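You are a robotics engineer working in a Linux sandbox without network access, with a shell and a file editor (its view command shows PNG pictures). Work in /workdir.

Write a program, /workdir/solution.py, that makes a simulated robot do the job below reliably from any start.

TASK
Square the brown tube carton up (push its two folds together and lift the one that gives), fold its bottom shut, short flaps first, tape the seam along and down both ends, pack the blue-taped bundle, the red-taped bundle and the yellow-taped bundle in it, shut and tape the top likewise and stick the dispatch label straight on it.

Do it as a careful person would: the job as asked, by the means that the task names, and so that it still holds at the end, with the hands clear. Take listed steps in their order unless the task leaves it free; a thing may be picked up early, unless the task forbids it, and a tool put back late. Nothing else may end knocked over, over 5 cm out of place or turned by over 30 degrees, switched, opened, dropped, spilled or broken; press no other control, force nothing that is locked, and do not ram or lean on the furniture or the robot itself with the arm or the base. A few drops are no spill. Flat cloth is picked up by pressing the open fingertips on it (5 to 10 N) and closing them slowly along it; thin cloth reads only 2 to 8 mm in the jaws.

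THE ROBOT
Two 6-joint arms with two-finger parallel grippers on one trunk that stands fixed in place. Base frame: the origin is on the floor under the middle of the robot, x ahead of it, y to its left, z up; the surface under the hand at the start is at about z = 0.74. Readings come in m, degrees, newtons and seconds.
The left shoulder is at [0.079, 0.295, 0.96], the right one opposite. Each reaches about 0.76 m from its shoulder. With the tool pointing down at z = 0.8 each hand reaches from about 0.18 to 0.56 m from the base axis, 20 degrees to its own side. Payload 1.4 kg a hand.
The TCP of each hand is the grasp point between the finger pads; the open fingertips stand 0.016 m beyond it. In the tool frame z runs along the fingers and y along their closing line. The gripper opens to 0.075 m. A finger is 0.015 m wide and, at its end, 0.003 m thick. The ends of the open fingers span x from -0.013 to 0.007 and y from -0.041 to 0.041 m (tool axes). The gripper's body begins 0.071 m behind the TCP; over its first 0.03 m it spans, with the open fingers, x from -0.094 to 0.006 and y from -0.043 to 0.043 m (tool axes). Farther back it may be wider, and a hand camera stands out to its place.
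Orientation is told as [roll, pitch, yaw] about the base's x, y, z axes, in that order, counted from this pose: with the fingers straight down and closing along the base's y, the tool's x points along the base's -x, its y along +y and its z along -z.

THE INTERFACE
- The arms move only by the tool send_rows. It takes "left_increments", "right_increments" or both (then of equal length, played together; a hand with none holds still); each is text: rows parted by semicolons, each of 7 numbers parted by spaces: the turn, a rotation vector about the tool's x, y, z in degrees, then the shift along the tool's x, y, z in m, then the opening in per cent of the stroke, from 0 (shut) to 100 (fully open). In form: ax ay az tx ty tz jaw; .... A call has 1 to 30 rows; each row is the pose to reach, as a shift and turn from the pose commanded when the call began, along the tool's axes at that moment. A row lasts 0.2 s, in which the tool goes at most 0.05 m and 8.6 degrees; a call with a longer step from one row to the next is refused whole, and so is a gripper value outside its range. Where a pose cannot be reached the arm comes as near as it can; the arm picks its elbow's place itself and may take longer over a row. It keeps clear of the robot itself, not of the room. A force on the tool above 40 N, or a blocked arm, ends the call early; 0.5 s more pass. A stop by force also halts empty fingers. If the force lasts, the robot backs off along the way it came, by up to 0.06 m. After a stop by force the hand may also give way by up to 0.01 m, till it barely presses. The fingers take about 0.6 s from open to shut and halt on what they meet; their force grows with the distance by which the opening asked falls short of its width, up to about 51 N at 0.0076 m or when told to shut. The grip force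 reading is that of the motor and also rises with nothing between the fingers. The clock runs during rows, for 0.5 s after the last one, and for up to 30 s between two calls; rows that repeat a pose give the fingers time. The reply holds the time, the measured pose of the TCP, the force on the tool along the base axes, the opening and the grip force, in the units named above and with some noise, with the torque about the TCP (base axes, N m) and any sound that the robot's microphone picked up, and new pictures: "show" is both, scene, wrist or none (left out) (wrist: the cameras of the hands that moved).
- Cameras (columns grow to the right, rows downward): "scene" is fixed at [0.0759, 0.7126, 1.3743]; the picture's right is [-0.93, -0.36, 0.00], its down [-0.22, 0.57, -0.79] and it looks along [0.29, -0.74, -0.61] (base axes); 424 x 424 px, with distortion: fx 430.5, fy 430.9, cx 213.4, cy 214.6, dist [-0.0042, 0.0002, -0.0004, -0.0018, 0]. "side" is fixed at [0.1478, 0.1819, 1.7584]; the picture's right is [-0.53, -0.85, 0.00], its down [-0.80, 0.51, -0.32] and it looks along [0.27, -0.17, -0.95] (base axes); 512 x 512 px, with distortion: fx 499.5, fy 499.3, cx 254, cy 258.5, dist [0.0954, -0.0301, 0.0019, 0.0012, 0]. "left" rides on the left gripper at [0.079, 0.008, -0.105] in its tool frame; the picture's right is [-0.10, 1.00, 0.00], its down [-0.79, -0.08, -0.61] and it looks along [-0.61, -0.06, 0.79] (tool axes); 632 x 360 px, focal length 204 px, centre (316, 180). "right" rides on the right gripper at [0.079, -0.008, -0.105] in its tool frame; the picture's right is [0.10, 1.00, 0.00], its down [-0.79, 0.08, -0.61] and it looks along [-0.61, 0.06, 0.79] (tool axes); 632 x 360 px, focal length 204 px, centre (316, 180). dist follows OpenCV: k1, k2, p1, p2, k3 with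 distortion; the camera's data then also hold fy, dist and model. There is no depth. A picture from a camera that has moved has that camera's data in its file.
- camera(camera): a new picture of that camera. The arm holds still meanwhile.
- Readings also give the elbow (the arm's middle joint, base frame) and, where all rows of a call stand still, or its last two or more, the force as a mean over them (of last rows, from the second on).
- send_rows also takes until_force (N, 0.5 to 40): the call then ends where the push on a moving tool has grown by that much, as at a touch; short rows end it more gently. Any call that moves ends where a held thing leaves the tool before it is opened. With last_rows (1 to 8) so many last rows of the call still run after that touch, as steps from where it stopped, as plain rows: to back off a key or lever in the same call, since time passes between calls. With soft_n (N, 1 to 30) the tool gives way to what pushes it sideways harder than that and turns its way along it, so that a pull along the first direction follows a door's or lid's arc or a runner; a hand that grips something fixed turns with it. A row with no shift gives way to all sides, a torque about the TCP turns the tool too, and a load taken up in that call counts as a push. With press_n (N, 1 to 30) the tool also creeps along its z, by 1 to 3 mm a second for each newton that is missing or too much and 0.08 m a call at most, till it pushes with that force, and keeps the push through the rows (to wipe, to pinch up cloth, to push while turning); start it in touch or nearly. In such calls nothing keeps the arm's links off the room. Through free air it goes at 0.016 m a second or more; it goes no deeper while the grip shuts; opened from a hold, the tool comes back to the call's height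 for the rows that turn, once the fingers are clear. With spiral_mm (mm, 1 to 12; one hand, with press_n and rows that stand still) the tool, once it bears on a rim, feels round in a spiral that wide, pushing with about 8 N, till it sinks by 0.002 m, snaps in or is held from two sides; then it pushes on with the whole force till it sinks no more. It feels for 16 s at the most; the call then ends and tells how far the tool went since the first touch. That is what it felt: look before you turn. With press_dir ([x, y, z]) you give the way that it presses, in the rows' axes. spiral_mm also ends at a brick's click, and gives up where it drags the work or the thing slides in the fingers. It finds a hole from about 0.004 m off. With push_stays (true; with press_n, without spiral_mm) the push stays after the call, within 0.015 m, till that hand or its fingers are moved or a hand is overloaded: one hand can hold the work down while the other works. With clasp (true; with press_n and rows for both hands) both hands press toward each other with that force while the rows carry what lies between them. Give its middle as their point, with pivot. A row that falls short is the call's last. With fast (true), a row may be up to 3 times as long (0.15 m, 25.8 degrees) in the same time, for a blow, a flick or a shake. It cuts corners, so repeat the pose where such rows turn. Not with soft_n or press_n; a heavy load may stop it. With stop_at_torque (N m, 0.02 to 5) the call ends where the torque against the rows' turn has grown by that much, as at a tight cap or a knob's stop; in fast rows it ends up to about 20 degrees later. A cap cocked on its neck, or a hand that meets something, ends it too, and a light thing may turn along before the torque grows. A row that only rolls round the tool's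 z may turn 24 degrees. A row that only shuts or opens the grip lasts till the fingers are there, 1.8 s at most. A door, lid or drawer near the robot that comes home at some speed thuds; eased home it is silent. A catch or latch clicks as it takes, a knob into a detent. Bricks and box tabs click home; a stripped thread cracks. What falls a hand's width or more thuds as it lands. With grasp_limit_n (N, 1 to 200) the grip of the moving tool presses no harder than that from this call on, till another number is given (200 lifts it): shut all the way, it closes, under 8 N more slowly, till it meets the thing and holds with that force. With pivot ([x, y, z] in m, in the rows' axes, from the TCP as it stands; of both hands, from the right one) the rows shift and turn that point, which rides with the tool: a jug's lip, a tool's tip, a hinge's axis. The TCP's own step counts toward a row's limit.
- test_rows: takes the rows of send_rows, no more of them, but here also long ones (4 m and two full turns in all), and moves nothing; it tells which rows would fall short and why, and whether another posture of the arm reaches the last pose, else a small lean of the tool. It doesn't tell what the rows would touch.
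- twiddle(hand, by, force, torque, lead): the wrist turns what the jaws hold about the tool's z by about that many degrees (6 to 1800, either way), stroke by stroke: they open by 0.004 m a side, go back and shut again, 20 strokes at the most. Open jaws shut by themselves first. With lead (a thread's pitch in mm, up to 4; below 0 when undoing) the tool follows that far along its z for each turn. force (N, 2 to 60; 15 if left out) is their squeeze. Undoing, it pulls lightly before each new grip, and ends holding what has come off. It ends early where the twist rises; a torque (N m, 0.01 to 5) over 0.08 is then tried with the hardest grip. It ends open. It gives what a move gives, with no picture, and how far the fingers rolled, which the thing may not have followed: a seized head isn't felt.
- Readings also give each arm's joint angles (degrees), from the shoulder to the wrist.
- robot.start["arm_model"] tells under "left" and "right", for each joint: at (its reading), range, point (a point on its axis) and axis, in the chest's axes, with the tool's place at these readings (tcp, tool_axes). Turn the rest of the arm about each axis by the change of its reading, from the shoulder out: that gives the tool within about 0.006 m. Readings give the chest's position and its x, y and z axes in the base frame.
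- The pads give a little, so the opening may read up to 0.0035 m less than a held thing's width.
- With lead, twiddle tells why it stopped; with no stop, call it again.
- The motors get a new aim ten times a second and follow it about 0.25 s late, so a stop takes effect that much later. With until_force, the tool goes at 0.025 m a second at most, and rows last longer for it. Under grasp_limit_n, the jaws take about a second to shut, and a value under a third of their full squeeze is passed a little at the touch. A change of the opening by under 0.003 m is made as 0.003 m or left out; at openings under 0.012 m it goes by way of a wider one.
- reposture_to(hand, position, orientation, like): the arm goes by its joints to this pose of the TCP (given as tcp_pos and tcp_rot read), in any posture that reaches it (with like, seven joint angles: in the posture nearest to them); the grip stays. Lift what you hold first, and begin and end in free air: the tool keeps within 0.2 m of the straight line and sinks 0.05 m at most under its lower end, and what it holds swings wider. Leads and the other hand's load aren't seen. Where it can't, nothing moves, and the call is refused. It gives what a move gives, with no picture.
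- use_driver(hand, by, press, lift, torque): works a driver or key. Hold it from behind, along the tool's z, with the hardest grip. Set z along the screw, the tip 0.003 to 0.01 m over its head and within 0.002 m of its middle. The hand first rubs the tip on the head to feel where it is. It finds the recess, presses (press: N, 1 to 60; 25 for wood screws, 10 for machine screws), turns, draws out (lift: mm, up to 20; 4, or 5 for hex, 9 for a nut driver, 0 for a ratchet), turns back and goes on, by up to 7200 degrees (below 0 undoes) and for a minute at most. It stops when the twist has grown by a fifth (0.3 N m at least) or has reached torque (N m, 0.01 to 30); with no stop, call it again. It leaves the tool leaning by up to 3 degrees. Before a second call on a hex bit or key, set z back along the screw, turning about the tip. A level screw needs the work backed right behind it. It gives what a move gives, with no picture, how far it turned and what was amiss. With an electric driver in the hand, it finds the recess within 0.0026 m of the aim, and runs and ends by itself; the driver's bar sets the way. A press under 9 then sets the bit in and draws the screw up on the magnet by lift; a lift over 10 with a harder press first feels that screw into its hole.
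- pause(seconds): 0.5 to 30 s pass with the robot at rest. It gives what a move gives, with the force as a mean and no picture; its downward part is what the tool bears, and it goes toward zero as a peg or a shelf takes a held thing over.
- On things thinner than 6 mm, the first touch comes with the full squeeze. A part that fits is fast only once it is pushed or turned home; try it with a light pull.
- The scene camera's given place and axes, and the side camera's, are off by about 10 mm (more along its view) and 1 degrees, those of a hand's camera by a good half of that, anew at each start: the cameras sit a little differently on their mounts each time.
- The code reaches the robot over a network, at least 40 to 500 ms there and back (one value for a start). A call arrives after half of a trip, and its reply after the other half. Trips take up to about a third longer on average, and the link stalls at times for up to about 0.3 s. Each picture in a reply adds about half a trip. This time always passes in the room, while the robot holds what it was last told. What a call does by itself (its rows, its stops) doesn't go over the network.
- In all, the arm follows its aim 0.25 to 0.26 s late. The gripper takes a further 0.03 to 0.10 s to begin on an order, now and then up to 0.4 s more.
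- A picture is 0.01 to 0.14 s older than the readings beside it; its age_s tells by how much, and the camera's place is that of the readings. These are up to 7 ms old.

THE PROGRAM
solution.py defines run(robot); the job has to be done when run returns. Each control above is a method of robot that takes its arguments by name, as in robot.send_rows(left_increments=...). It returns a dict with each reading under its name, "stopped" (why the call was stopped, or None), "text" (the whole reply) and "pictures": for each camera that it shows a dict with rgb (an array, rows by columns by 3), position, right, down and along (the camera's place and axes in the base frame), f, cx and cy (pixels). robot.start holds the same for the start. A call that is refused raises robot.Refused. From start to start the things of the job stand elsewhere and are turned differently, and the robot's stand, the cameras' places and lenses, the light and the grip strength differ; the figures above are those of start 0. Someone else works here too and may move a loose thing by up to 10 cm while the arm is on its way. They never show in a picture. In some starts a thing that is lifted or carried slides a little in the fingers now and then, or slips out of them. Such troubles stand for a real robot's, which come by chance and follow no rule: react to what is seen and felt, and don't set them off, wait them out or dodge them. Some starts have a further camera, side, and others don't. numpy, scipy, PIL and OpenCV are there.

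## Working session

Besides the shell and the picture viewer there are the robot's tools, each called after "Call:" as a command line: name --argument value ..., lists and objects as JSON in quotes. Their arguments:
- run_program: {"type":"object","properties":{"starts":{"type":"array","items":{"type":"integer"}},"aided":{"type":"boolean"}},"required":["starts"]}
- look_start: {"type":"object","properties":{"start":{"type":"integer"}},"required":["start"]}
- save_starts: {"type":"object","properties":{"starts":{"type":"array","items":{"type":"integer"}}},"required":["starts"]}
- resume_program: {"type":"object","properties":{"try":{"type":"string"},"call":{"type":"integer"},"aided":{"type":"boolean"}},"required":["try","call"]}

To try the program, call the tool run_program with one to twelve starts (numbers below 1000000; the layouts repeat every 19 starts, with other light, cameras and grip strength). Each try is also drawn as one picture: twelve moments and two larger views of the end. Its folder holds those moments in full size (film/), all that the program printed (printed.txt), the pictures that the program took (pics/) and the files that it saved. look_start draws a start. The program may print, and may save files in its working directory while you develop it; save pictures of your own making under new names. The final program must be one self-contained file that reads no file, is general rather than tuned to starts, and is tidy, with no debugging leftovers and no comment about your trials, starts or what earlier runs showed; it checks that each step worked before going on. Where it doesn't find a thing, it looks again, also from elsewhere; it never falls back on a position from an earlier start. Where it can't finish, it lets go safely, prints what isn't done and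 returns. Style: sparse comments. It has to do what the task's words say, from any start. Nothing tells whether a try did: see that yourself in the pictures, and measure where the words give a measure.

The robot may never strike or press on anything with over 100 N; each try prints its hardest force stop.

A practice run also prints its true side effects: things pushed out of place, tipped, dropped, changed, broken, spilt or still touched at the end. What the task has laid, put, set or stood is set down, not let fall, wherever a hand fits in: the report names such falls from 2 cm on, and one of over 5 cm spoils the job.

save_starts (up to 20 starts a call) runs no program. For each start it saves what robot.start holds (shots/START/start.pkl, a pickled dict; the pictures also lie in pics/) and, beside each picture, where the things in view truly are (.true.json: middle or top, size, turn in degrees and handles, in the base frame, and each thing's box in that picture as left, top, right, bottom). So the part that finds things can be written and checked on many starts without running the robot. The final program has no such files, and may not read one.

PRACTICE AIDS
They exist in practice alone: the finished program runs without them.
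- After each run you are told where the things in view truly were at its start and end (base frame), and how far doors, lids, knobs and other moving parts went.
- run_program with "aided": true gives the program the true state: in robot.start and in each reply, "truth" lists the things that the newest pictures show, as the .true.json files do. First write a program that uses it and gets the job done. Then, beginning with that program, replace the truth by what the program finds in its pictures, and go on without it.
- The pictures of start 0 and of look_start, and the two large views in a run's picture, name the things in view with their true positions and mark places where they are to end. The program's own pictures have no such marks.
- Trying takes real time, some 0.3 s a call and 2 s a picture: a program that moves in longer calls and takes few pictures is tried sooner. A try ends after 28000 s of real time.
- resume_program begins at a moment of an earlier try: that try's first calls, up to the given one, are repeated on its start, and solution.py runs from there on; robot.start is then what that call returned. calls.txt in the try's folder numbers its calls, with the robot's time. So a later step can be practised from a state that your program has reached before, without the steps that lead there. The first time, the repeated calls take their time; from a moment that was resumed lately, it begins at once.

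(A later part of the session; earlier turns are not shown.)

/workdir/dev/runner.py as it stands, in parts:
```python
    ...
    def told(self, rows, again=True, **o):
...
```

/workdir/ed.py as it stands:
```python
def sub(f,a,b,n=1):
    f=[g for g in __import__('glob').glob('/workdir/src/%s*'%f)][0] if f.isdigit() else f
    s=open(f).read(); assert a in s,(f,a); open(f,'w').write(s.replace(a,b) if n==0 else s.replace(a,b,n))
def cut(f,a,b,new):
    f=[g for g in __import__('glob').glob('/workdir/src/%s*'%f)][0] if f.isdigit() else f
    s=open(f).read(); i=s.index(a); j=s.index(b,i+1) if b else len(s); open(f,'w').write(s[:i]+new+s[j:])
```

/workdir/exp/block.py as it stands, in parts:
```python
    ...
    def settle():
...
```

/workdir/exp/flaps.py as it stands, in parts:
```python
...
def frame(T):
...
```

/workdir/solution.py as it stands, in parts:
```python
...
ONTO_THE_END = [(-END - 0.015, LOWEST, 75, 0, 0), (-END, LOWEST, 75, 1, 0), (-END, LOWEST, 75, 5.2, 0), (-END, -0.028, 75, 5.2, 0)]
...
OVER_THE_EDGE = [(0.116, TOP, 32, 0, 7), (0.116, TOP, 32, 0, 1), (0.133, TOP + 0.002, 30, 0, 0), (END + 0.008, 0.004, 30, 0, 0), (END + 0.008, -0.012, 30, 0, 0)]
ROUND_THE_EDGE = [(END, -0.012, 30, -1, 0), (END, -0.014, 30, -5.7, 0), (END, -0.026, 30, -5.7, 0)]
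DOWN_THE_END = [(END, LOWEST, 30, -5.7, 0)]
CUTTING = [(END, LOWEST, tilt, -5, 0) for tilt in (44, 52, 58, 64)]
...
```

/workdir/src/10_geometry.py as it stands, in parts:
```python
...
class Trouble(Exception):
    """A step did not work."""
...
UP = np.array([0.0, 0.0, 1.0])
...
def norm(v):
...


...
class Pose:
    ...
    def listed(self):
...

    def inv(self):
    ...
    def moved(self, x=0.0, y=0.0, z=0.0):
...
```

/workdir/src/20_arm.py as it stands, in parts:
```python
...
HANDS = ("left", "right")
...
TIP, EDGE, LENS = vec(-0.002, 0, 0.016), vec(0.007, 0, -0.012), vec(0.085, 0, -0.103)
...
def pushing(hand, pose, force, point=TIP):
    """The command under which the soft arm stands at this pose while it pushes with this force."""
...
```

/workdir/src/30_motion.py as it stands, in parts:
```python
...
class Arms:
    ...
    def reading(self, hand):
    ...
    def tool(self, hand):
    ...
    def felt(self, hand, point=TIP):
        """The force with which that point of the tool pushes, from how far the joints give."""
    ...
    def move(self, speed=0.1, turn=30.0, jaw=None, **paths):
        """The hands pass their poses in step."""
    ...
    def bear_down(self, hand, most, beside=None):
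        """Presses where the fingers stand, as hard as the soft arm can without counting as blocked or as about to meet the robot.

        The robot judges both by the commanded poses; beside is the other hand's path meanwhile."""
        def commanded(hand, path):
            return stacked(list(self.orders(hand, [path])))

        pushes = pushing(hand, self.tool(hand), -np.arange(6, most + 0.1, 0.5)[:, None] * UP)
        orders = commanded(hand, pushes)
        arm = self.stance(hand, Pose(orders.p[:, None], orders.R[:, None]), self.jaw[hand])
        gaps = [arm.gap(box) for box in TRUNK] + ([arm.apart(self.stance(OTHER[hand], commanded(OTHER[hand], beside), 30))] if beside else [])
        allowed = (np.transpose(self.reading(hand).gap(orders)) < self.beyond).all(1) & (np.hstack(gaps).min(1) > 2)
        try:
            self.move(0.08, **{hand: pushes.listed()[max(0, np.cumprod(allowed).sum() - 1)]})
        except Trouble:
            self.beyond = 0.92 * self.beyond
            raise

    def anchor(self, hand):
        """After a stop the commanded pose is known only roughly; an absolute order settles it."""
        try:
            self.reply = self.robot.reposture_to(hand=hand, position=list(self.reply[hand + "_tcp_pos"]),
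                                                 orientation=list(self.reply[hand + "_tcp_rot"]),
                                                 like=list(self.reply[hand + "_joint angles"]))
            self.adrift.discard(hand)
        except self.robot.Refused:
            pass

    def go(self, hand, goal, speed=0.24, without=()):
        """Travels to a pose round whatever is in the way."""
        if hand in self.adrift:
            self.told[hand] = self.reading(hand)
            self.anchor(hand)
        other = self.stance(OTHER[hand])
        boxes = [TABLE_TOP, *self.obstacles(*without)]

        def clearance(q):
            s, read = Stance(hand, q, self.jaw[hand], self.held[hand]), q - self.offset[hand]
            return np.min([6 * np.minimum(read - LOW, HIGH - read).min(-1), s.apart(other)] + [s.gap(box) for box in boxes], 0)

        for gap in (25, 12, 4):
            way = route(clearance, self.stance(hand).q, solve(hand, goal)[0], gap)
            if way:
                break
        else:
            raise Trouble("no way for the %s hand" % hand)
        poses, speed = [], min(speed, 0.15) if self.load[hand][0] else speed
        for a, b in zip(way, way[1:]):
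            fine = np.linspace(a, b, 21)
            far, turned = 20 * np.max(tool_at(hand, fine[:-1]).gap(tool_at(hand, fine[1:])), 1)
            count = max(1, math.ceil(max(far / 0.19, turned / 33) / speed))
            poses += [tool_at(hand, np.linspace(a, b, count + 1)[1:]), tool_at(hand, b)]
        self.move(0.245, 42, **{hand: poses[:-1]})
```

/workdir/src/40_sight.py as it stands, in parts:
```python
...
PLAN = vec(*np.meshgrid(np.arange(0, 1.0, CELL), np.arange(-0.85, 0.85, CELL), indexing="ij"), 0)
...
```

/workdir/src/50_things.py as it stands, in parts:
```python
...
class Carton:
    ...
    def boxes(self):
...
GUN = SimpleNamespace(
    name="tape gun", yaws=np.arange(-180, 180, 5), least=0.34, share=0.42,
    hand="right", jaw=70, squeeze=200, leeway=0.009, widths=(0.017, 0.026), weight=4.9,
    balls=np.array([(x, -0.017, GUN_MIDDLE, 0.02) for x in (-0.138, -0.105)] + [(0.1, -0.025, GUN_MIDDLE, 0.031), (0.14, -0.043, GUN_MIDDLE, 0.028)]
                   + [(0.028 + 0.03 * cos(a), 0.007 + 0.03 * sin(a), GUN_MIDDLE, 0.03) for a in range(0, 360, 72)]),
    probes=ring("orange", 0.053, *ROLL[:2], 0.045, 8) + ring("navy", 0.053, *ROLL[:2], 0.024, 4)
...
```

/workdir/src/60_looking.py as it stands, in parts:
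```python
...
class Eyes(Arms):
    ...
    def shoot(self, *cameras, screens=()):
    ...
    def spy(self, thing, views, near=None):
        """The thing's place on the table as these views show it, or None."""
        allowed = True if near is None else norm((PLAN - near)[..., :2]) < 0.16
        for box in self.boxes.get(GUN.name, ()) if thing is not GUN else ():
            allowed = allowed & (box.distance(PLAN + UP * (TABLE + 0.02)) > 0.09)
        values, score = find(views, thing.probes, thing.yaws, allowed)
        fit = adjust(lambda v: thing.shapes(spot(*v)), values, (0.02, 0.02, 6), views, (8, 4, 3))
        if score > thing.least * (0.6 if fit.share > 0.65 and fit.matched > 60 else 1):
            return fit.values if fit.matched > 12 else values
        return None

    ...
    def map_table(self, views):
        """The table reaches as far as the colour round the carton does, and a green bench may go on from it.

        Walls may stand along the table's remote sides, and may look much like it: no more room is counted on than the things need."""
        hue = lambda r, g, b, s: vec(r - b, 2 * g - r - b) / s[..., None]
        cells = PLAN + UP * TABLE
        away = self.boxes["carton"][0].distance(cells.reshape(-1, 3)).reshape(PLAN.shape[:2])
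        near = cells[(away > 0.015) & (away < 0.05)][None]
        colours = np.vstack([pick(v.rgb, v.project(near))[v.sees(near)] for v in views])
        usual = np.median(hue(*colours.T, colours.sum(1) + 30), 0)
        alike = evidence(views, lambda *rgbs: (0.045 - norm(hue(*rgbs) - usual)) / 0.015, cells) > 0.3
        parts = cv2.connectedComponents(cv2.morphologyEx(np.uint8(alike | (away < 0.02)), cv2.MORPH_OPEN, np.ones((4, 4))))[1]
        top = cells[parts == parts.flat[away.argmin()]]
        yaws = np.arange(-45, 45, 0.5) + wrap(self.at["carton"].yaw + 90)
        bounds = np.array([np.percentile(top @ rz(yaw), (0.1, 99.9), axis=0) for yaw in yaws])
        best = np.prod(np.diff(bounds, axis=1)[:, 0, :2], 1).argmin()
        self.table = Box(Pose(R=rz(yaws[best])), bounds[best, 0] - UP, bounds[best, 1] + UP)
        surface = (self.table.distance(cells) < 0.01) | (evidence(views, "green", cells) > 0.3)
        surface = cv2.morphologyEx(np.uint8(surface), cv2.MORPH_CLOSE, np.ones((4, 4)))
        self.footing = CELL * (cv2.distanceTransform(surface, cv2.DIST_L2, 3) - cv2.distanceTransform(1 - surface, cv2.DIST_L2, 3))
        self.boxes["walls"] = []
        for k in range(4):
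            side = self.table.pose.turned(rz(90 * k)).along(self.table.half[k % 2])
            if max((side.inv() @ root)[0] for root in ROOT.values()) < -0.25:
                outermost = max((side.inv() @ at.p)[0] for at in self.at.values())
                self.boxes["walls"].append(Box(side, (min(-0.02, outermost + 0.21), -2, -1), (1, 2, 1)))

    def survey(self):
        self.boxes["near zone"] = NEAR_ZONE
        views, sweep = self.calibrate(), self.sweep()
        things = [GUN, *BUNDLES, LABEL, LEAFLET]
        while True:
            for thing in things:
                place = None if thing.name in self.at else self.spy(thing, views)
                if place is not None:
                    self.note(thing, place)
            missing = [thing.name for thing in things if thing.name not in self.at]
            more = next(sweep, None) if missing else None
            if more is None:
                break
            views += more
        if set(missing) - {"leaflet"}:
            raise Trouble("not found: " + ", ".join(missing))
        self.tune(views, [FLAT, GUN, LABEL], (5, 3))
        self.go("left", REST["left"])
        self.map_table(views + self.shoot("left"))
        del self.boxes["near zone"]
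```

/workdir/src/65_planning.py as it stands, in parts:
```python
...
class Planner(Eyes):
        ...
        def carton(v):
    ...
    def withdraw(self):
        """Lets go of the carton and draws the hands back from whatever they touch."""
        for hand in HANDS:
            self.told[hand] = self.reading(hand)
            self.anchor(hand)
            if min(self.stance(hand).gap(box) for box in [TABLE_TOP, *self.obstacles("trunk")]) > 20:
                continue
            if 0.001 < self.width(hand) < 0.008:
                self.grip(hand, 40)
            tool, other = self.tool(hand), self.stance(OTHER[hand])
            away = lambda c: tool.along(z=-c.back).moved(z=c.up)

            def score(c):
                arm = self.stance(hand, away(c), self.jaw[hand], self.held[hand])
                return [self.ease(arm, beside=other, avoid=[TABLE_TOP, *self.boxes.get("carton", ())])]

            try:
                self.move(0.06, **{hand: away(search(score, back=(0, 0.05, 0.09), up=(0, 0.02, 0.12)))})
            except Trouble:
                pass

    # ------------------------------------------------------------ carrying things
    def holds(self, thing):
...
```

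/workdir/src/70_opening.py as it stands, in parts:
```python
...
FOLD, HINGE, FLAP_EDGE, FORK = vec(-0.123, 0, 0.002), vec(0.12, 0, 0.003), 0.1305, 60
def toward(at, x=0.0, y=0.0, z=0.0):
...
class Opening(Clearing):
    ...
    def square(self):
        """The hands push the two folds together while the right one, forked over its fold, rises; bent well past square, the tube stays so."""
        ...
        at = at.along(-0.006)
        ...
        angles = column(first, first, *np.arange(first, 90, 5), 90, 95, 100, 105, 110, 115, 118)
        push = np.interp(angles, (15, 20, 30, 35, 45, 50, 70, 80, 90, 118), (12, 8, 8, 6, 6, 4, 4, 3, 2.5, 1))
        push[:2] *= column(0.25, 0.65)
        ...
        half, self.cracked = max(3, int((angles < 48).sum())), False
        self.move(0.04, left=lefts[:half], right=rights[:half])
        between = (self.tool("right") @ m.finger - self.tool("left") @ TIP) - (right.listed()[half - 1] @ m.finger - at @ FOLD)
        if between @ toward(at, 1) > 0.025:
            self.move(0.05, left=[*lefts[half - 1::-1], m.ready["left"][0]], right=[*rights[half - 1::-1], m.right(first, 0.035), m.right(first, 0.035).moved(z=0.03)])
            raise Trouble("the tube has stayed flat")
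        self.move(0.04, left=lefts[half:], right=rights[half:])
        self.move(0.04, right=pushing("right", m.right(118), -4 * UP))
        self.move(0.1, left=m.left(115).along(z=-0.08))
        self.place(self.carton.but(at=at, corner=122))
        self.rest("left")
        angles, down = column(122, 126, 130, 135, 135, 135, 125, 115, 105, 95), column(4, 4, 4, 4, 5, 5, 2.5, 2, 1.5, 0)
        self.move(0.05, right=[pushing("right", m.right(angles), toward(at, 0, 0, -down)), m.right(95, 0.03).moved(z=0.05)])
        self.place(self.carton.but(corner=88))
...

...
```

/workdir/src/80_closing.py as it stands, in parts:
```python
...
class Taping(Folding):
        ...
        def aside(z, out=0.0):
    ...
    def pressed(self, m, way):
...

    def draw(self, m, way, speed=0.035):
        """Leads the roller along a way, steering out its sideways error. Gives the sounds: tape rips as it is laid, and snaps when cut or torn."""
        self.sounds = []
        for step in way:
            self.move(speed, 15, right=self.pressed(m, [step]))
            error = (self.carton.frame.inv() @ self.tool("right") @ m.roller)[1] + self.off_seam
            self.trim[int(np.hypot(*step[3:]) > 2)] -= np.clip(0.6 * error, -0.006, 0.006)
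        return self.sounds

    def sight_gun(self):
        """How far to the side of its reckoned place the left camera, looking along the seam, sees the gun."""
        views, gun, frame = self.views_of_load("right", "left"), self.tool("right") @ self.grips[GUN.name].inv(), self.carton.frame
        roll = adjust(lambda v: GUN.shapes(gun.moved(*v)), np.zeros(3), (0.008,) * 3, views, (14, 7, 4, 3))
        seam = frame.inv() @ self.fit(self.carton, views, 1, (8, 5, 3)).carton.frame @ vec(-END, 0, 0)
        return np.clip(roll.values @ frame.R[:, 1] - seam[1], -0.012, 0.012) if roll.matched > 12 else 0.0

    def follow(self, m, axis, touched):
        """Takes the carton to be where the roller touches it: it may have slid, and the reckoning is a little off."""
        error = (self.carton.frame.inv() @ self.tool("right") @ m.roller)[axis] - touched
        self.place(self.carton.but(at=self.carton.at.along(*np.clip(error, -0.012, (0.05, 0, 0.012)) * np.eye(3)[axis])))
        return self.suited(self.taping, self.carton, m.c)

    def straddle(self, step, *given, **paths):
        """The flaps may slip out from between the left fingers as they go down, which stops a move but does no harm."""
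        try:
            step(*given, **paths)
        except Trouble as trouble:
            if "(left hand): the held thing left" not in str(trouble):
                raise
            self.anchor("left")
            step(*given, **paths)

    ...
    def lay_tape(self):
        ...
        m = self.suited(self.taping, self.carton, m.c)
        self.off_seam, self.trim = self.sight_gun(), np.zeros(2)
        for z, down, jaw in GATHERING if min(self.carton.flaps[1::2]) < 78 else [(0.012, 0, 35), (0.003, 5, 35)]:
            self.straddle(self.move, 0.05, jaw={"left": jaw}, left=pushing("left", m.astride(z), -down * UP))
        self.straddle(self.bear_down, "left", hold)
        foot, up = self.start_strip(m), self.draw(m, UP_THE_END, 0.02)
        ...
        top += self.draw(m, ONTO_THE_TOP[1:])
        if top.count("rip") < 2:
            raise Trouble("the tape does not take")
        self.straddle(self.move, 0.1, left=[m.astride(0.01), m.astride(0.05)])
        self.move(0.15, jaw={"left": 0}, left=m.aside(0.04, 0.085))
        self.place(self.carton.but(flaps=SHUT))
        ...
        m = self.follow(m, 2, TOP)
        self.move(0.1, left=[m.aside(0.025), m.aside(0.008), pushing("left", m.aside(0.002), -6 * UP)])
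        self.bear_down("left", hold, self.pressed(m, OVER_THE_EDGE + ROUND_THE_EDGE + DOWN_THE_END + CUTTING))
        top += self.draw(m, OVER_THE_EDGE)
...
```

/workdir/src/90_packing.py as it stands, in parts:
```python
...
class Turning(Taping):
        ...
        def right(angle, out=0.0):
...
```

```bash
cd /workdir && python3 - <<'E'
from ed import *
cut('80','    def draw(self, m, way','    def sight_gun','''    def draw(self, m, way, speed=0.035):
        """Leads the roller along a way, steering out its sideways error. Gives the sounds: tape rips as it is laid, and snaps when cut or torn.

        An uncut strip would drag the carton along, so a stop does not end the way."""
        self.sounds = []
        for k, step in enumerate(way):
            hold = norm(self.felt("left"))
            try:
                self.move(speed, 15, right=self.pressed(m, [step]))
            except Trouble:
                self.stops += 1
                if self.stops > 4 or not self.holds(GUN):
                    raise
                self.settle(*HANDS)
                if hold > 3:
                    self.bear_down("left", max(3, 0.8 * hold), self.pressed(m, way[k:]))
                continue
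            error = (self.carton.frame.inv() @ self.tool("right") @ m.roller)[1] + self.off_seam
            self.trim[int(np.hypot(*step[3:]) > 2)] -= np.clip(0.6 * error, -0.006, 0.006)
        return self.sounds

''')
sub('80','''        if top.count("rip") < 2:
            raise Trouble("the tape does not take")
''','')
sub('80','self.off_seam, self.trim = self.sight_gun(), np.zeros(2)','self.off_seam, self.trim, self.stops = self.sight_gun(), np.zeros(2), 0')
sub('80','''        except Trouble as trouble:
            if "(left hand): the held thing left" not in str(trouble):
                raise
            self.anchor("left")
''','''        except Trouble:
            self.settle("left")
''')
sub('80','self.straddle(self.bear_down, "left", hold)','self.straddle(self.bear_down, "left", hold, self.pressed(m, ONTO_THE_END))')
sub('80','''        self.move(0.15, jaw={"left": 0}, left=m.aside(0.04, 0.085))''','''        self.straddle(self.move, 0.15, jaw={"left": 0}, left=m.aside(0.04, 0.085))''')
sub('80','''        self.move(0.1, left=[m.aside(0.025), m.aside(0.008), pushing("left", m.aside(0.002), -6 * UP)])
        self.bear_down("left", hold, self.pressed(m, OVER_THE_EDGE + ROUND_THE_EDGE + DOWN_THE_END + CUTTING))''','''        self.straddle(self.move, 0.1, left=[m.aside(0.025), m.aside(0.008), pushing("left", m.aside(0.002), -4 * UP)])
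        self.straddle(self.bear_down, "left", hold, self.pressed(m, OVER_THE_EDGE + ROUND_THE_EDGE + DOWN_THE_END + CUTTING))''')
sub('80','''"""The flaps may slip out from between the left fingers as they go down, which stops a move but does no harm."""''','''"""A step of the left hand is tried twice: the flaps may slip out from between its fingers, which stops a move but does no harm."""''')
sub('30','np.arange(6, most + 0.1, 0.5)','np.arange(3, most + 0.1, 0.5)')
cut('30','    def anchor(self, hand):','    def go(self','''    def settle(self, *hands):
        """After a stop the commanded pose is known only roughly; an absolute order settles it."""
        for hand in hands:
            self.told[hand] = self.reading(hand)
            try:
                self.reply = self.robot.reposture_to(hand=hand, position=list(self.reply[hand + "_tcp_pos"]),
                                                     orientation=list(self.reply[hand + "_tcp_rot"]),
                                                     like=list(self.reply[hand + "_joint angles"]))
                self.adrift.discard(hand)
            except self.robot.Refused:
                pass

''')
sub('30','''            self.told[hand] = self.reading(hand)
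            self.anchor(hand)
''','''            self.settle(hand)
''')
sub('65','''            self.told[hand] = self.reading(hand)
            self.anchor(hand)
''','''            self.settle(hand)
''')
# squaring
sub('70','''(15, 20, 30, 35, 45, 50, 70, 80, 90, 118), (12, 8, 8, 6, 6, 4, 4, 3, 2.5, 1))''','''(15, 30, 45, 60, 80, 90, 118), (12, 9.5, 7.5, 5, 3, 2.5, 1))''')
cut('70','''        self.move(0.04, left=lefts[:half]''','''        self.move(0.04, right=pushing("right", m.right(118)''','''        try:
            self.move(0.04, left=lefts[:half], right=rights[:half])
            between = (self.tool("right") @ m.finger - self.tool("left") @ TIP) - (right.listed()[half - 1] @ m.finger - at @ FOLD)
            if between @ toward(at, 1) > 0.025:
                raise Trouble("the tube has stayed flat")
            self.move(0.04, left=lefts[half:], right=rights[half:])
        except Trouble:
            self.settle(*HANDS)
            reached = angles[norm(right.p - self.tool("right").p).argmin()]
            self.move(0.05, right=[m.right(np.linspace(reached, first, 6), 0.008), m.right(first, 0.04), m.right(first, 0.04).moved(z=0.03)])
            raise
''')
# survey
sub('60','''        allowed = True if near is None else norm((PLAN - near)[..., :2]) < 0.16
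''','''        allowed = self.footing > -0.03 if near is None else norm((PLAN - near)[..., :2]) < 0.16
''')
sub('60','''        while True:
            for thing in things:''','''        while True:
            self.map_table(views)
            for thing in things:''')
E
grep -n anchor src/*.py dev/*.py; (LOW=3 ./py t3.py 11 10 | cut -c1-900) 2>&1; cat src/90_packing.py
```

```text
11:  114s
10:  113s


# ---------------------------------------------------------------- turning the carton over

class Turning(Taping):
    @plan(swing=(-20, 10, 50), left_lean=(50, 65, 78), camera=EITHER, right_lean=(40, 55, 68))
    def toppling(self, carton, c):
        foot = carton.wall(3).along(CARD / 2, 0, -carton.height)

        def left(angle, height, out=0.0):
            return with_point(TIP, foot.turned(ry(angle)) @ vec(out, 0, height), foot.R @ aim(180 + c.swing, c.left_lean, 90 * sign(c.camera)))

        def right(angle, out=0.0):
            return with_point(TIP, foot.turned(ry(angle)) @ vec(-0.167 - out, 0, 0.155), foot.R @ ry(0.3 * angle) @ aim(0, c.right_lean))

        lying = Lying(carton.at.turned(rz(180)).along(y=0.2), 90, OPEN, True)
        lefts = left(column(0, 20, 45, 80, 82), column(0.045, 0.045, 0.15, 0.155, 0.24), column(0.03, 0, 0, 0, 0))
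        ease = least(self.ease(self.stance("left", lefts), self.stance("right", right(column(0, 20, 45, 45, 45), column(0.03, 0, 0, 0, 0)), 90)),
                     self.room(Box(foot, (-0.17, -0.125, 0), (0.185, 0.125, 0.17))), self.room(Box(foot, (-0.1, -0.125, 0.1), (0.12, 0.125, 0.25))),
                     self.support(Box(foot, (0, -0.11, 0), (0.185, 0.11, 0))) + 5)
        return SimpleNamespace(ease=ease, left=left, right=right, lying=lying, ready={"left": (left(0, 0.045, 0.03), 0), "right": (right(0, 0.03), 90)})

    def topple(self):
        """The right hand tips the carton over; the left first stops its foot, then catches it and lets it down."""
        m, upright = self.prepare(self.toppling), self.carton
        first = vec(0, 5, 10, 15, 20)
        self.move(0.05, left=m.left(0, 0.045, 0.003), right=m.right(0, 0.004))
        self.move(0.05, left=m.left(first, 0.045), right=m.right(first))
        self.move(0.12, left=[m.left(20, 0.045, 0.02), m.left(45, 0.15)])
        self.move(0.05, right=m.right(vec(25, 30, 35, 40, 45)))
        self.move(0.06, left=[m.left(vec(55, 65), 0.15), m.left(vec(72, 80), 0.155), m.left(82, 0.24)])
        self.place(m.lying)
        self.review(HANDS, upright)

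    def lay_down(self):
        def uses(carton):
            return [(self.toppling, carton), (self.grasping, Lying(carton.at.turned(rz(180)).along(y=0.2), 90, OPEN, True), "right")]

        if self.well_placed(uses, 10, self.sliding, self.slide, x=(0.3, 0.43, 0.6), y=(-0.32, -0.13, 0.1), yaw=(140, 178, 215)):
            self.topple()

    def turn_over(self):
        self.persist(lambda: isinstance(self.carton, Lying), self.lay_down)


# ---------------------------------------------------------------- packing

# The hand's way in: its place along the carton, its height over the table, and its shares of the lean and of the way to a slot.
WAY_IN = np.array([(-0.015, 0.265, 1, 0), (-0.015, 0.225, 1, 0), (0.004, 0.215, 0.75, 0), (0.002, 0.185, 0, 0), (0, 0.13, 0, 0),
                   (0, 0.09, 0, 0.46), (0, 0.055, 0, 1), (0, 0.036, 0, 1)])


class Packing(Turning):
    @plan(lean=(10, 20, 24), near_tilt=(3, 10, 17, 1), far_tilt=(-26, -18, -12, 1), middle_tilt=(-14, -2, 6, 1))
    def packing(self, carton, c):
        slots = (0.041, c.near_tilt), (-0.047, c.far_tilt), (-0.003, c.middle_tilt)

        def put(slot, along, height, leant, aside):
            across, tilt = slots[slot]
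            return carton.at @ Pose(vec(along, aside * across, height), rx(aside * tilt) @ aim(180, leant * c.lean))

        above = self.stance("left", put(0, *WAY_IN[[0, 2, 3]].T[..., None]))
        inside = [self.stance("left", put(slot, *WAY_IN[6:].T[..., None])) for slot in range(3)]
        ease = least(*map(self.ease, [above, *inside]), *[15 + arm.gap(carton.leaf(k), FINGERS) for arm in inside for k in range(4)])
        return SimpleNamespace(ease=ease, put=put, ready={"left": (put(0, *WAY_IN[0]), 0)})

    def put_in(self, bundle, slot):
        if self.best(self.taking, self.at[bundle.name], bundle, lean=(0, 0, 0)).ease < 5:
            self.park(bundle)
        self.lift(bundle, self.taking, bundle, lean=(0, 0, 0))
        m, meant = self.prepare(self.packing), self.grips[bundle.name]
        self.check_grip(bundle)
        way = (m.put(slot, *WAY_IN.T) @ meant.inv() @ self.grips[bundle.name]).listed()
        self.move(0.06, left=way[:-1])
        self.set_down(bundle, way[-1], 62)
        self.move(0.1, left=[way[-1].along(z=-0.04), m.put(slot, 0, vec(0.14, 0.2, 0.245), vec(0, 0.25, 0.75), 0)])
        if not self.shows_inside(bundle):
            self.look_for(bundle)
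            raise Trouble("the %s is not in the carton" % bundle.name)
        self.packed.append(bundle.name)

    def advance_packing(self, bundle, slot):
        if self.carton.bulk().distance(self.at[bundle.name].p[None] + 0.03 * UP) < -0.01:
            self.stand_by(self.best(self.packing, self.carton))
            if self.shows_inside(bundle):
                del self.boxes[bundle.name]
                return self.packed.append(bundle.name)
            self.look_for(bundle)
        elif self.stands_well(lambda carton: [(self.packing, carton)], 3, **FOLDING_SPOTS):
            self.put_in(bundle, slot)

    def shows_inside(self, bundle):
        points = self.carton.at @ vec(*np.meshgrid(np.arange(-0.1, 0.1, 0.005), np.arange(-0.075, 0.076, 0.005)), 0.035)
        return (evidence(self.shoot("left"), bundle.colour, points) > 0.3).sum() > 6

    def pack(self):
        self.packed = []
        for slot, bundle in enumerate(BUNDLES):
            self.persist(lambda: bundle.name in self.packed, lambda: self.advance_packing(bundle, slot))


# ---------------------------------------------------------------- labelling

LABEL_BALLS = np.array([(x, y, LABEL_HEIGHT - 0.008 - 0.35 * (x + 0.045), 0.016) for x in (-0.02, 0.01, 0.04) for y in (-0.024, 0, 0.024)])
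NIPPED = vec(0.012 - LABEL_HALF[0], 0, 0)


class Labelling(Packing):
    @plan(swing=(-35, 0, 35, 8), lean=(58, 70, 80), camera=EITHER, end=EITHER, along=(-0.04, 0, 0.04, 8), pad_yaw=(-180, 0, 180, 0), pad_lean=(5, 35, 65))
    def labelling(self, carton, hand, c):
        place = carton.frame @ Pose(vec(c.along, 0.038, CARD / 2), rz(90 + 90 * sign(c.end)))

        def grip(lean, ahead=0.0, up=0.0):
            return with_point(TIP, NIPPED + vec(ahead, 0, up), aim(c.swing, lean, 90 * sign(c.camera)))

        def taken(back=0.0, up=0.0):
            return self.at[LABEL.name] @ grip(c.lean, -back, LABEL_HEIGHT + up)

        def laid(ahead, up, slid=Pose()):
            return place @ slid.inv() @ grip(c.lean - 5, ahead - 0.005, up)

        def pad(up):
            return place @ with_point(TIP, vec(0.025, 0, up), aim(c.pad_yaw, c.pad_lean))

        taking = self.stance(hand, taken(column(0.035, 0, 0.04), column(0.01, 0, 0.07)), 35)
        laying = self.stance(hand, laid(column(0.02, 0, -0.04), column(0.09, 0.006, 0.025)))
        ease = least(self.ease(taking, avoid=[carton.bulk()], without=[LABEL.name]), 10 + laying.gap(carton.bulk(), FINGERS),
                     self.ease(laying, self.stance(OTHER[hand], pad(column(0.11, 0, 0)), 30)))
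        return SimpleNamespace(ease=ease, grip=grip, taken=taken, laid=laid, pad=pad, place=place, ready={hand: (taken(0.035, 0.01), 35)})

    def label_shows(self, views, at):
        """The fit of a label that lies flat at about this pose, or None."""
        fit = adjust(lambda v: LABEL.shapes(at @ spot(*v, z=-LABEL_HEIGHT)), (0, 0, 0), (0.01, 0.01, 5), views, (20, 10, 5, 3))
        return fit if fit.share > 0.5 and fit.matched > 20 else None

    def label_in_hand(self, hand, flat):
        """How the drooping label is shifted and turned in the fingers."""
        def sheet(v):
            at = flat @ spot(*v[:3], z=0) @ Pose(NIPPED, ry(v[3]) @ rx(v[4]))
            edges = [at @ vec(x, vec(-1, 1) * LABEL_HALF[1], -v[5] * x * x) for x in np.linspace(-0.012, 0.102, 4)]
            return [("white", [np.vstack(pair) for pair in zip(edges, edges[1:])])]

        other = OTHER[hand]
        self.peer(other, flat.p, slope=(45, 70, 89), distance=(0.17, 0.22, 0.4), avoid=self.wary(0.03))
        fit = adjust(sheet, (0, 0, 0, 0, 0, 1), (0.004, 0.004, 5, 8, 6, 1), self.views_of_load(hand, other, *self.fixed), (20, 10, 5, 3))
        return spot(*fit.values[:3], z=0) if fit.share > 0.6 and fit.matched > 20 else Pose()

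    def take_label(self, hand, m):
        self.stand_by(m)
        if not self.check(LABEL, hand):
            return False
        self.exact(**{hand: m.taken()})
        self.grip(hand, 0)
        self.move(0.06, **{hand: m.taken(vec(0.01, 0.04, 0.05), vec(0.015, 0.07, 0.12))})
        self.hold(hand, m.grip(m.c.lean, up=LABEL_HEIGHT), LABEL_BALLS)
        if self.label_shows(self.views_of_load(hand, hand, *self.fixed), self.at[LABEL.name].moved(z=LABEL_HEIGHT)):
            self.hold(hand)
            return False
        self.label = "in hand"
        return True

    def lay_label(self, hand, m):
        """One hand lays the label down, far end first, and lets go of it once the other presses on it."""
        other = OTHER[hand]
        self.go(hand, m.laid(0.02, 0.09), 0.15)
        self.grip(other, 30)
        slid = self.label_in_hand(hand, self.tool(hand) @ m.grip(90).inv())
        self.go(other, m.pad(0.11))
        self.inspect(HANDS)
        m = self.suited(self.labelling, self.carton, hand, m.c)
        self.label = "laid"
        self.hold(hand)
        self.move(0.04, **{hand: m.laid(vec(0.02, 0.017, 0.012, 0.006, 0), vec(0.09, 0.06, 0.04, 0.02, 0.006), slid)})
        self.move(0.06, **{other: [m.pad(0.03), m.pad(0.004), pushing(other, m.pad(0), -5 * UP)]})
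        self.grip(hand, 20)
        self.move(0.04, **{hand: m.laid(vec(-0.025, -0.04), vec(0.012, 0.025), slid)})
        self.move(0.06, **{other: [m.pad(0.003), m.pad(0.09)]})
        self.rest(other, hand)

    def advance_label(self):
        carton = self.carton
        if self.label == "laid":
            return self.wipe(carton.frame @ self.label_place)
        if self.label == "on feeder":
            self.labeller = max(HANDS, key=lambda hand: self.best(self.labelling, carton, hand).ease)
        hand, m = self.labeller, self.best(self.labelling, carton, self.labeller, **self.label_grip)
        if self.label == "on feeder" and m.ease < 5:
            for hand in HANDS:
                goal, ease = self.best_spot(lambda at: [(self.labelling, carton.but(at=at), hand), (self.sliding, carton, at)],
                                            x=(0.3, carton.at.p[0], 0.6), y=(-0.3, carton.at.p[1], 0.25), yaw=(100, carton.at.yaw % 360, 200))
                if ease > m.ease + 5:
                    return self.slide(goal)
        if self.label == "in hand" or self.take_label(self.labeller, m):
            self.label_grip = {name: getattr(m.c, name) for name in ("swing", "lean", "camera")}
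            self.label_place = carton.frame.inv() @ m.place
            self.lay_label(self.labeller, m)

    def stick(self):
        self.label, self.label_grip = "on feeder", {}
        self.persist(lambda: self.label == "rubbed down", self.advance_label, 8)
        place = self.carton.frame @ self.label_place
        self.rest("left")
        self.peer("right", place.p, slope=(50, 75, 89), avoid=self.wary(0.03))
        fit = self.label_shows(self.shoot("right", *self.fixed), place)
        if not fit or abs(fit.values[2]) > 8:
            raise Trouble("the label does not lie straight on the carton")

    @plan(turn=(-25, 0, 25), end=EITHER, lean=(-10, 15, 45), hold_at=(-0.1, 0, 0.1, 1), hold_yaw=(-180, 0, 180, 0), hold_lean=(10, 45, 65))
    def wiping(self, carton, hand, place, c):
        def pad(along, up):
            return place @ with_point(TIP, vec(along * sign(c.end), 0, up), aim(90 - 90 * sign(c.end) + c.turn, c.lean))

        def steady(up):
            return carton.frame @ with_point(TIP, vec(c.hold_at, -0.068, up), aim(c.hold_yaw, c.hold_lean))

        arms = self.stance(hand, pad(column(0.05, 0.05, -0.05), column(0.05, 0, 0)), 75), self.stance(OTHER[hand], steady(column(0.05, 0, 0)))
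        return SimpleNamespace(ease=self.ease(*arms), pad=pad, steady=steady, ready={hand: (pad(0.045, 0.05), 25), OTHER[hand]: (steady(0.05), 0)})

    def wipe(self, place):
        """One hand steadies the carton while the other rubs the label down."""
        hand = max(HANDS, key=lambda hand: self.best(self.wiping, self.carton, hand, place).ease)
        other, m = OTHER[hand], self.best(self.wiping, self.carton, hand, place)
        self.stand_by(m)
        self.move(0.08, **{other: [m.steady(0.006), pushing(other, m.steady(0.002), -5 * UP)]})
        self.bear_down(other, 10)
        for jaw in (25, 70):
            self.move(0.08, jaw={hand: jaw}, **{hand: [m.pad(0.048, 0.015), m.pad(0.048, 0.003)]})
            self.move(0.05, **{hand: [pushing(hand, m.pad(vec(0.048, -0.052), 0), -4 * UP), m.pad(-0.052, 0.015)]})
        self.move(0.08, **{hand: m.pad(0.045, 0.05), other: [m.steady(0.006), m.steady(0.05)]})
        self.label = "rubbed down"

    def gun_at_home(self):
        far, turned = self.at[GUN.name].gap(self.homes[GUN.name]) if GUN.name in self.homes else (0, 0)
        return far < 0.025 and turned < 12

    def finish(self):
        self.persist(self.gun_at_home, lambda: self.bring_gun(self.homes[GUN.name]))
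        self.rest()

    def give_up(self):
        for step in (self.free_hands, self.finish):
            try:
                step()
            except (Trouble, self.robot.Refused):
                pass
```

```bash
cd /workdir && python3 - <<'E'
from ed import *
sub('60','''        """The table reaches as far as the colour round the carton does, and a green bench may go on from it.

        Walls may stand along the table's remote sides, and may look much like it: no more room is counted on than the things need."""
''','''        """The table reaches as far as the colour round the carton does, and a green bench may go on from it."""
''')
sub('60','''        self.boxes["walls"] = []
''','''
    def map_walls(self):
        """Walls may stand along the table's remote sides, and may look much like it: no more room is counted on than the things need."""
        self.boxes["walls"] = []
''')
sub('60','''        self.map_table(views + self.shoot("left"))
''','''        self.map_table(views + self.shoot("left"))
        self.map_walls()
''')
E
./rg 135_start19 125 215 150 '^ *[0-9]* [LR]\[' | grep -v 'plan \(grasping\|sliding\)\|OPEN_UP' | head -44; for s in 20 31; do ./rg 135_start$s 690 900 170 | grep -A14 TAKE_LABEL | grep -v plan | head -12; done
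```

```text
 131 inspect True L(0.447 0.124 -98.4) c4 f[-2 5 4 -2] share [0.73] n 595 true(0.438 0.133 0.742 -97.0)
 131 plan squaring 6 [left_tilt=17.5 left_camera=-1 right_tilt=25 right_camera=0.825 lean=29.2] 0.4s
 131 plan cracking 5 [end=-1 pin_at=-0.0287 pin_turn=36 pin_tilt=8.48 camera=0.812 swing=8.17 lean=43.8] 0.5s
 131 CRACK t=188
 131 plan cracking 5 [end=-1 pin_at=-0.0287 pin_turn=36 pin_tilt=8.48 camera=0.812 swing=8.17 lean=43.8] 0.5s
 138 inspect True L(0.446 0.123 -98.5) c2 f[2 2 5 -3] share [0.86] n 580 true(0.438 0.133 0.742 -97.0)
 158 inspect True L(0.448 0.146 -98.3) c3 f[5 -2 3 -8] share [0.9] n 578 true(0.439 0.155 0.742 -97.0)
 158 plan squaring -14 [left_tilt=18 left_camera=-0.567 right_tilt=2.16 right_camera=0.667 lean=30] 0.4s
 158 spot (0.377 0.118 -89.5) 12 7.7s
 158 SLIDE (0.377 0.118 -89.5) t=221
 165 inspect True L(0.450 0.147 -98.4) c5 f[3 0 4 -10] share [0.81] n 541 true(0.439 0.155 0.742 -97.0)
 172 inspect True L(0.380 0.121 -86.0) c3 f[-1 7 3 -7] share [0.84] n 610 true(0.372 0.129 0.742 -85.0)
 172 plan squaring 5 [left_tilt=4.84 left_camera=-0.719 right_tilt=25 right_camera=0.966 lean=27.8] 0.4s
 172 plan cracking -35 [end=-0.802 pin_at=0.00478 pin_turn=-0.038 pin_tilt=10 camera=0.457 swing=-0.53 lean=44.2] 0.6s
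 172 spot (0.449 0.122 -98.6) 8 11.4s
 172 SLIDE (0.449 0.122 -98.6) t=246
 178 inspect True L(0.380 0.123 -85.8) c3 f[0 4 5 -4] share [0.83] n 678 true(0.372 0.129 0.742 -85.0)
 185 inspect True L(0.436 0.127 -90.7) c3 f[2 -1 0 -5] share [0.83] n 701 true(0.423 0.135 0.742 -89.0)
 185 plan squaring -3 [left_tilt=14.9 left_camera=-0.564 right_tilt=25 right_camera=1 lean=25.4] 0.4s
 185 plan cracking -8 [end=-0.496 pin_at=-0.00207 pin_turn=36 pin_tilt=7.69 camera=0.761 swing=0.363 lean=44.1] 0.5s
 185 spot (0.340 0.119 -95.3) -3 11.6s
 185 SLIDE (0.340 0.119 -95.3) t=270
 191 inspect True L(0.434 0.127 -90.8) c3 f[0 1 0 -3] share [0.79] n 563 true(0.423 0.135 0.742 -89.0)
 198 inspect True L(0.342 0.120 -92.9) c3 f[2 2 2 -2] share [0.84] n 615 true(0.332 0.126 0.742 -91.0)
 198 plan squaring 11 [left_tilt=12.4 left_camera=-0.295 right_tilt=-0.0472 right_camera=0.743 lean=30] 0.4s
 198 plan cracking -11 [end=0.796 pin_at=-0.00578 pin_turn=30.4 pin_tilt=8.75 camera=1 swing=-30 lean=47.4] 0.5s
 198 spot (0.456 0.121 -96.1) 4 11.1s
 198 SLIDE (0.456 0.121 -96.1) t=295
 204 inspect True L(0.341 0.119 -92.9) c4 f[0 3 3 -2] share [0.8] n 573 true(0.332 0.126 0.742 -91.0)
 211 inspect True L(0.459 0.124 -97.7) c4 f[-2 5 3 -5] share [0.83] n 650 true(0.450 0.133 0.742 -96.0)
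 211 plan squaring 2 [left_tilt=17.5 left_camera=-0.95 right_tilt=25 right_camera=1 lean=27.6] 0.5s
 211 plan cracking 11 [end=-0.865 pin_at=-0.00221 pin_turn=33.2 pin_tilt=8.8 camera=0.528 swing=1.99 lean=43.8] 0.6s
 211 CRACK t=318
 211 plan cracking 11 [end=-0.865 pin_at=-0.00221 pin_turn=33.2 pin_tilt=8.8 camera=0.528 swing=1.99 lean=43.8] 0.5s
 736 TAKE_LABEL right namespace(ease=np.fl t=1315
 737 R[322 -577 805.3] f[-0.3 -0.1 0.4] r1 w25.9 
 746 check label False (0.575 -0.351 -3.4) true(0.587 -0.348 0.815 -93.0)
 746 TAKE_LABEL right namespace(ease=np.fl t=1334
 750 check label True (0.575 -0.351 -3.4) true(0.587 -0.348 0.815 -93.0)
 751 R[528 -349 813.9] f[3.6 -0.9 -2.3] r1 w25.9 
 752 R[529 -347 814.4] f[1.6 -0.5 -0.6] r3 w25.9 
 753 R[529 -349 815.3] f[2.9 -0.5 -1.3] r2 w25.9 
 754 R[530 -350 819.4] f[4.3 -0.8 -3.1] r2 w0.0 lab(588 -348 821 -93)
 755 R[479 -345 936.1] f[1. 0.2 -0.1] r4 w0.0 lab(528 -343 914 -92)
 758 label_shows None true(0.527 -0.343 0.913 -92.0)
 758 LAY_LABEL right namespace(ease=np.fl t=1349
 716 TAKE_LABEL right namespace(ease=np.fl t=1337
 717 R[280 -626 805.6] f[0.4 -0.4 -0.6] r2 w25.9 
 727 check label False (0.503 -0.428 -1.8) true(0.500 -0.422 0.815 -91.0)
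 727 TAKE_LABEL right namespace(ease=np.fl t=1364
 732 check label True (0.503 -0.428 -1.8) true(0.500 -0.422 0.815 -91.0)
 733 R[457 -427 814.4] f[2.3 -0.3 -1.2] r2 w25.9 
 734 R[458 -426 820.3] f[3.9 -0.5 -2.7] r3 w0.0 lab(500 -421 821 -91)
 735 R[408 -426 935.9] f[-3.2 0.5 1.5] r2 w0.0 lab(444 -423 914 -91)
 738 label_shows None true(0.444 -0.423 0.913 -91.0)
 738 LAY_LABEL right namespace(ease=np.fl t=1383
 741 L[273 401 983.5] f[-0.4 -0. 2.6] r0 w21.9 lab(373 -164 909 -137)
 745 label_in_hand (-0.003 0.002 -1.0) true(0.373 -0.164 0.909 -137.0)
```

```bash
cd /workdir && cp -r src old/src_136 && python3 go.py 'ALL'
```

```text
(no output)
```

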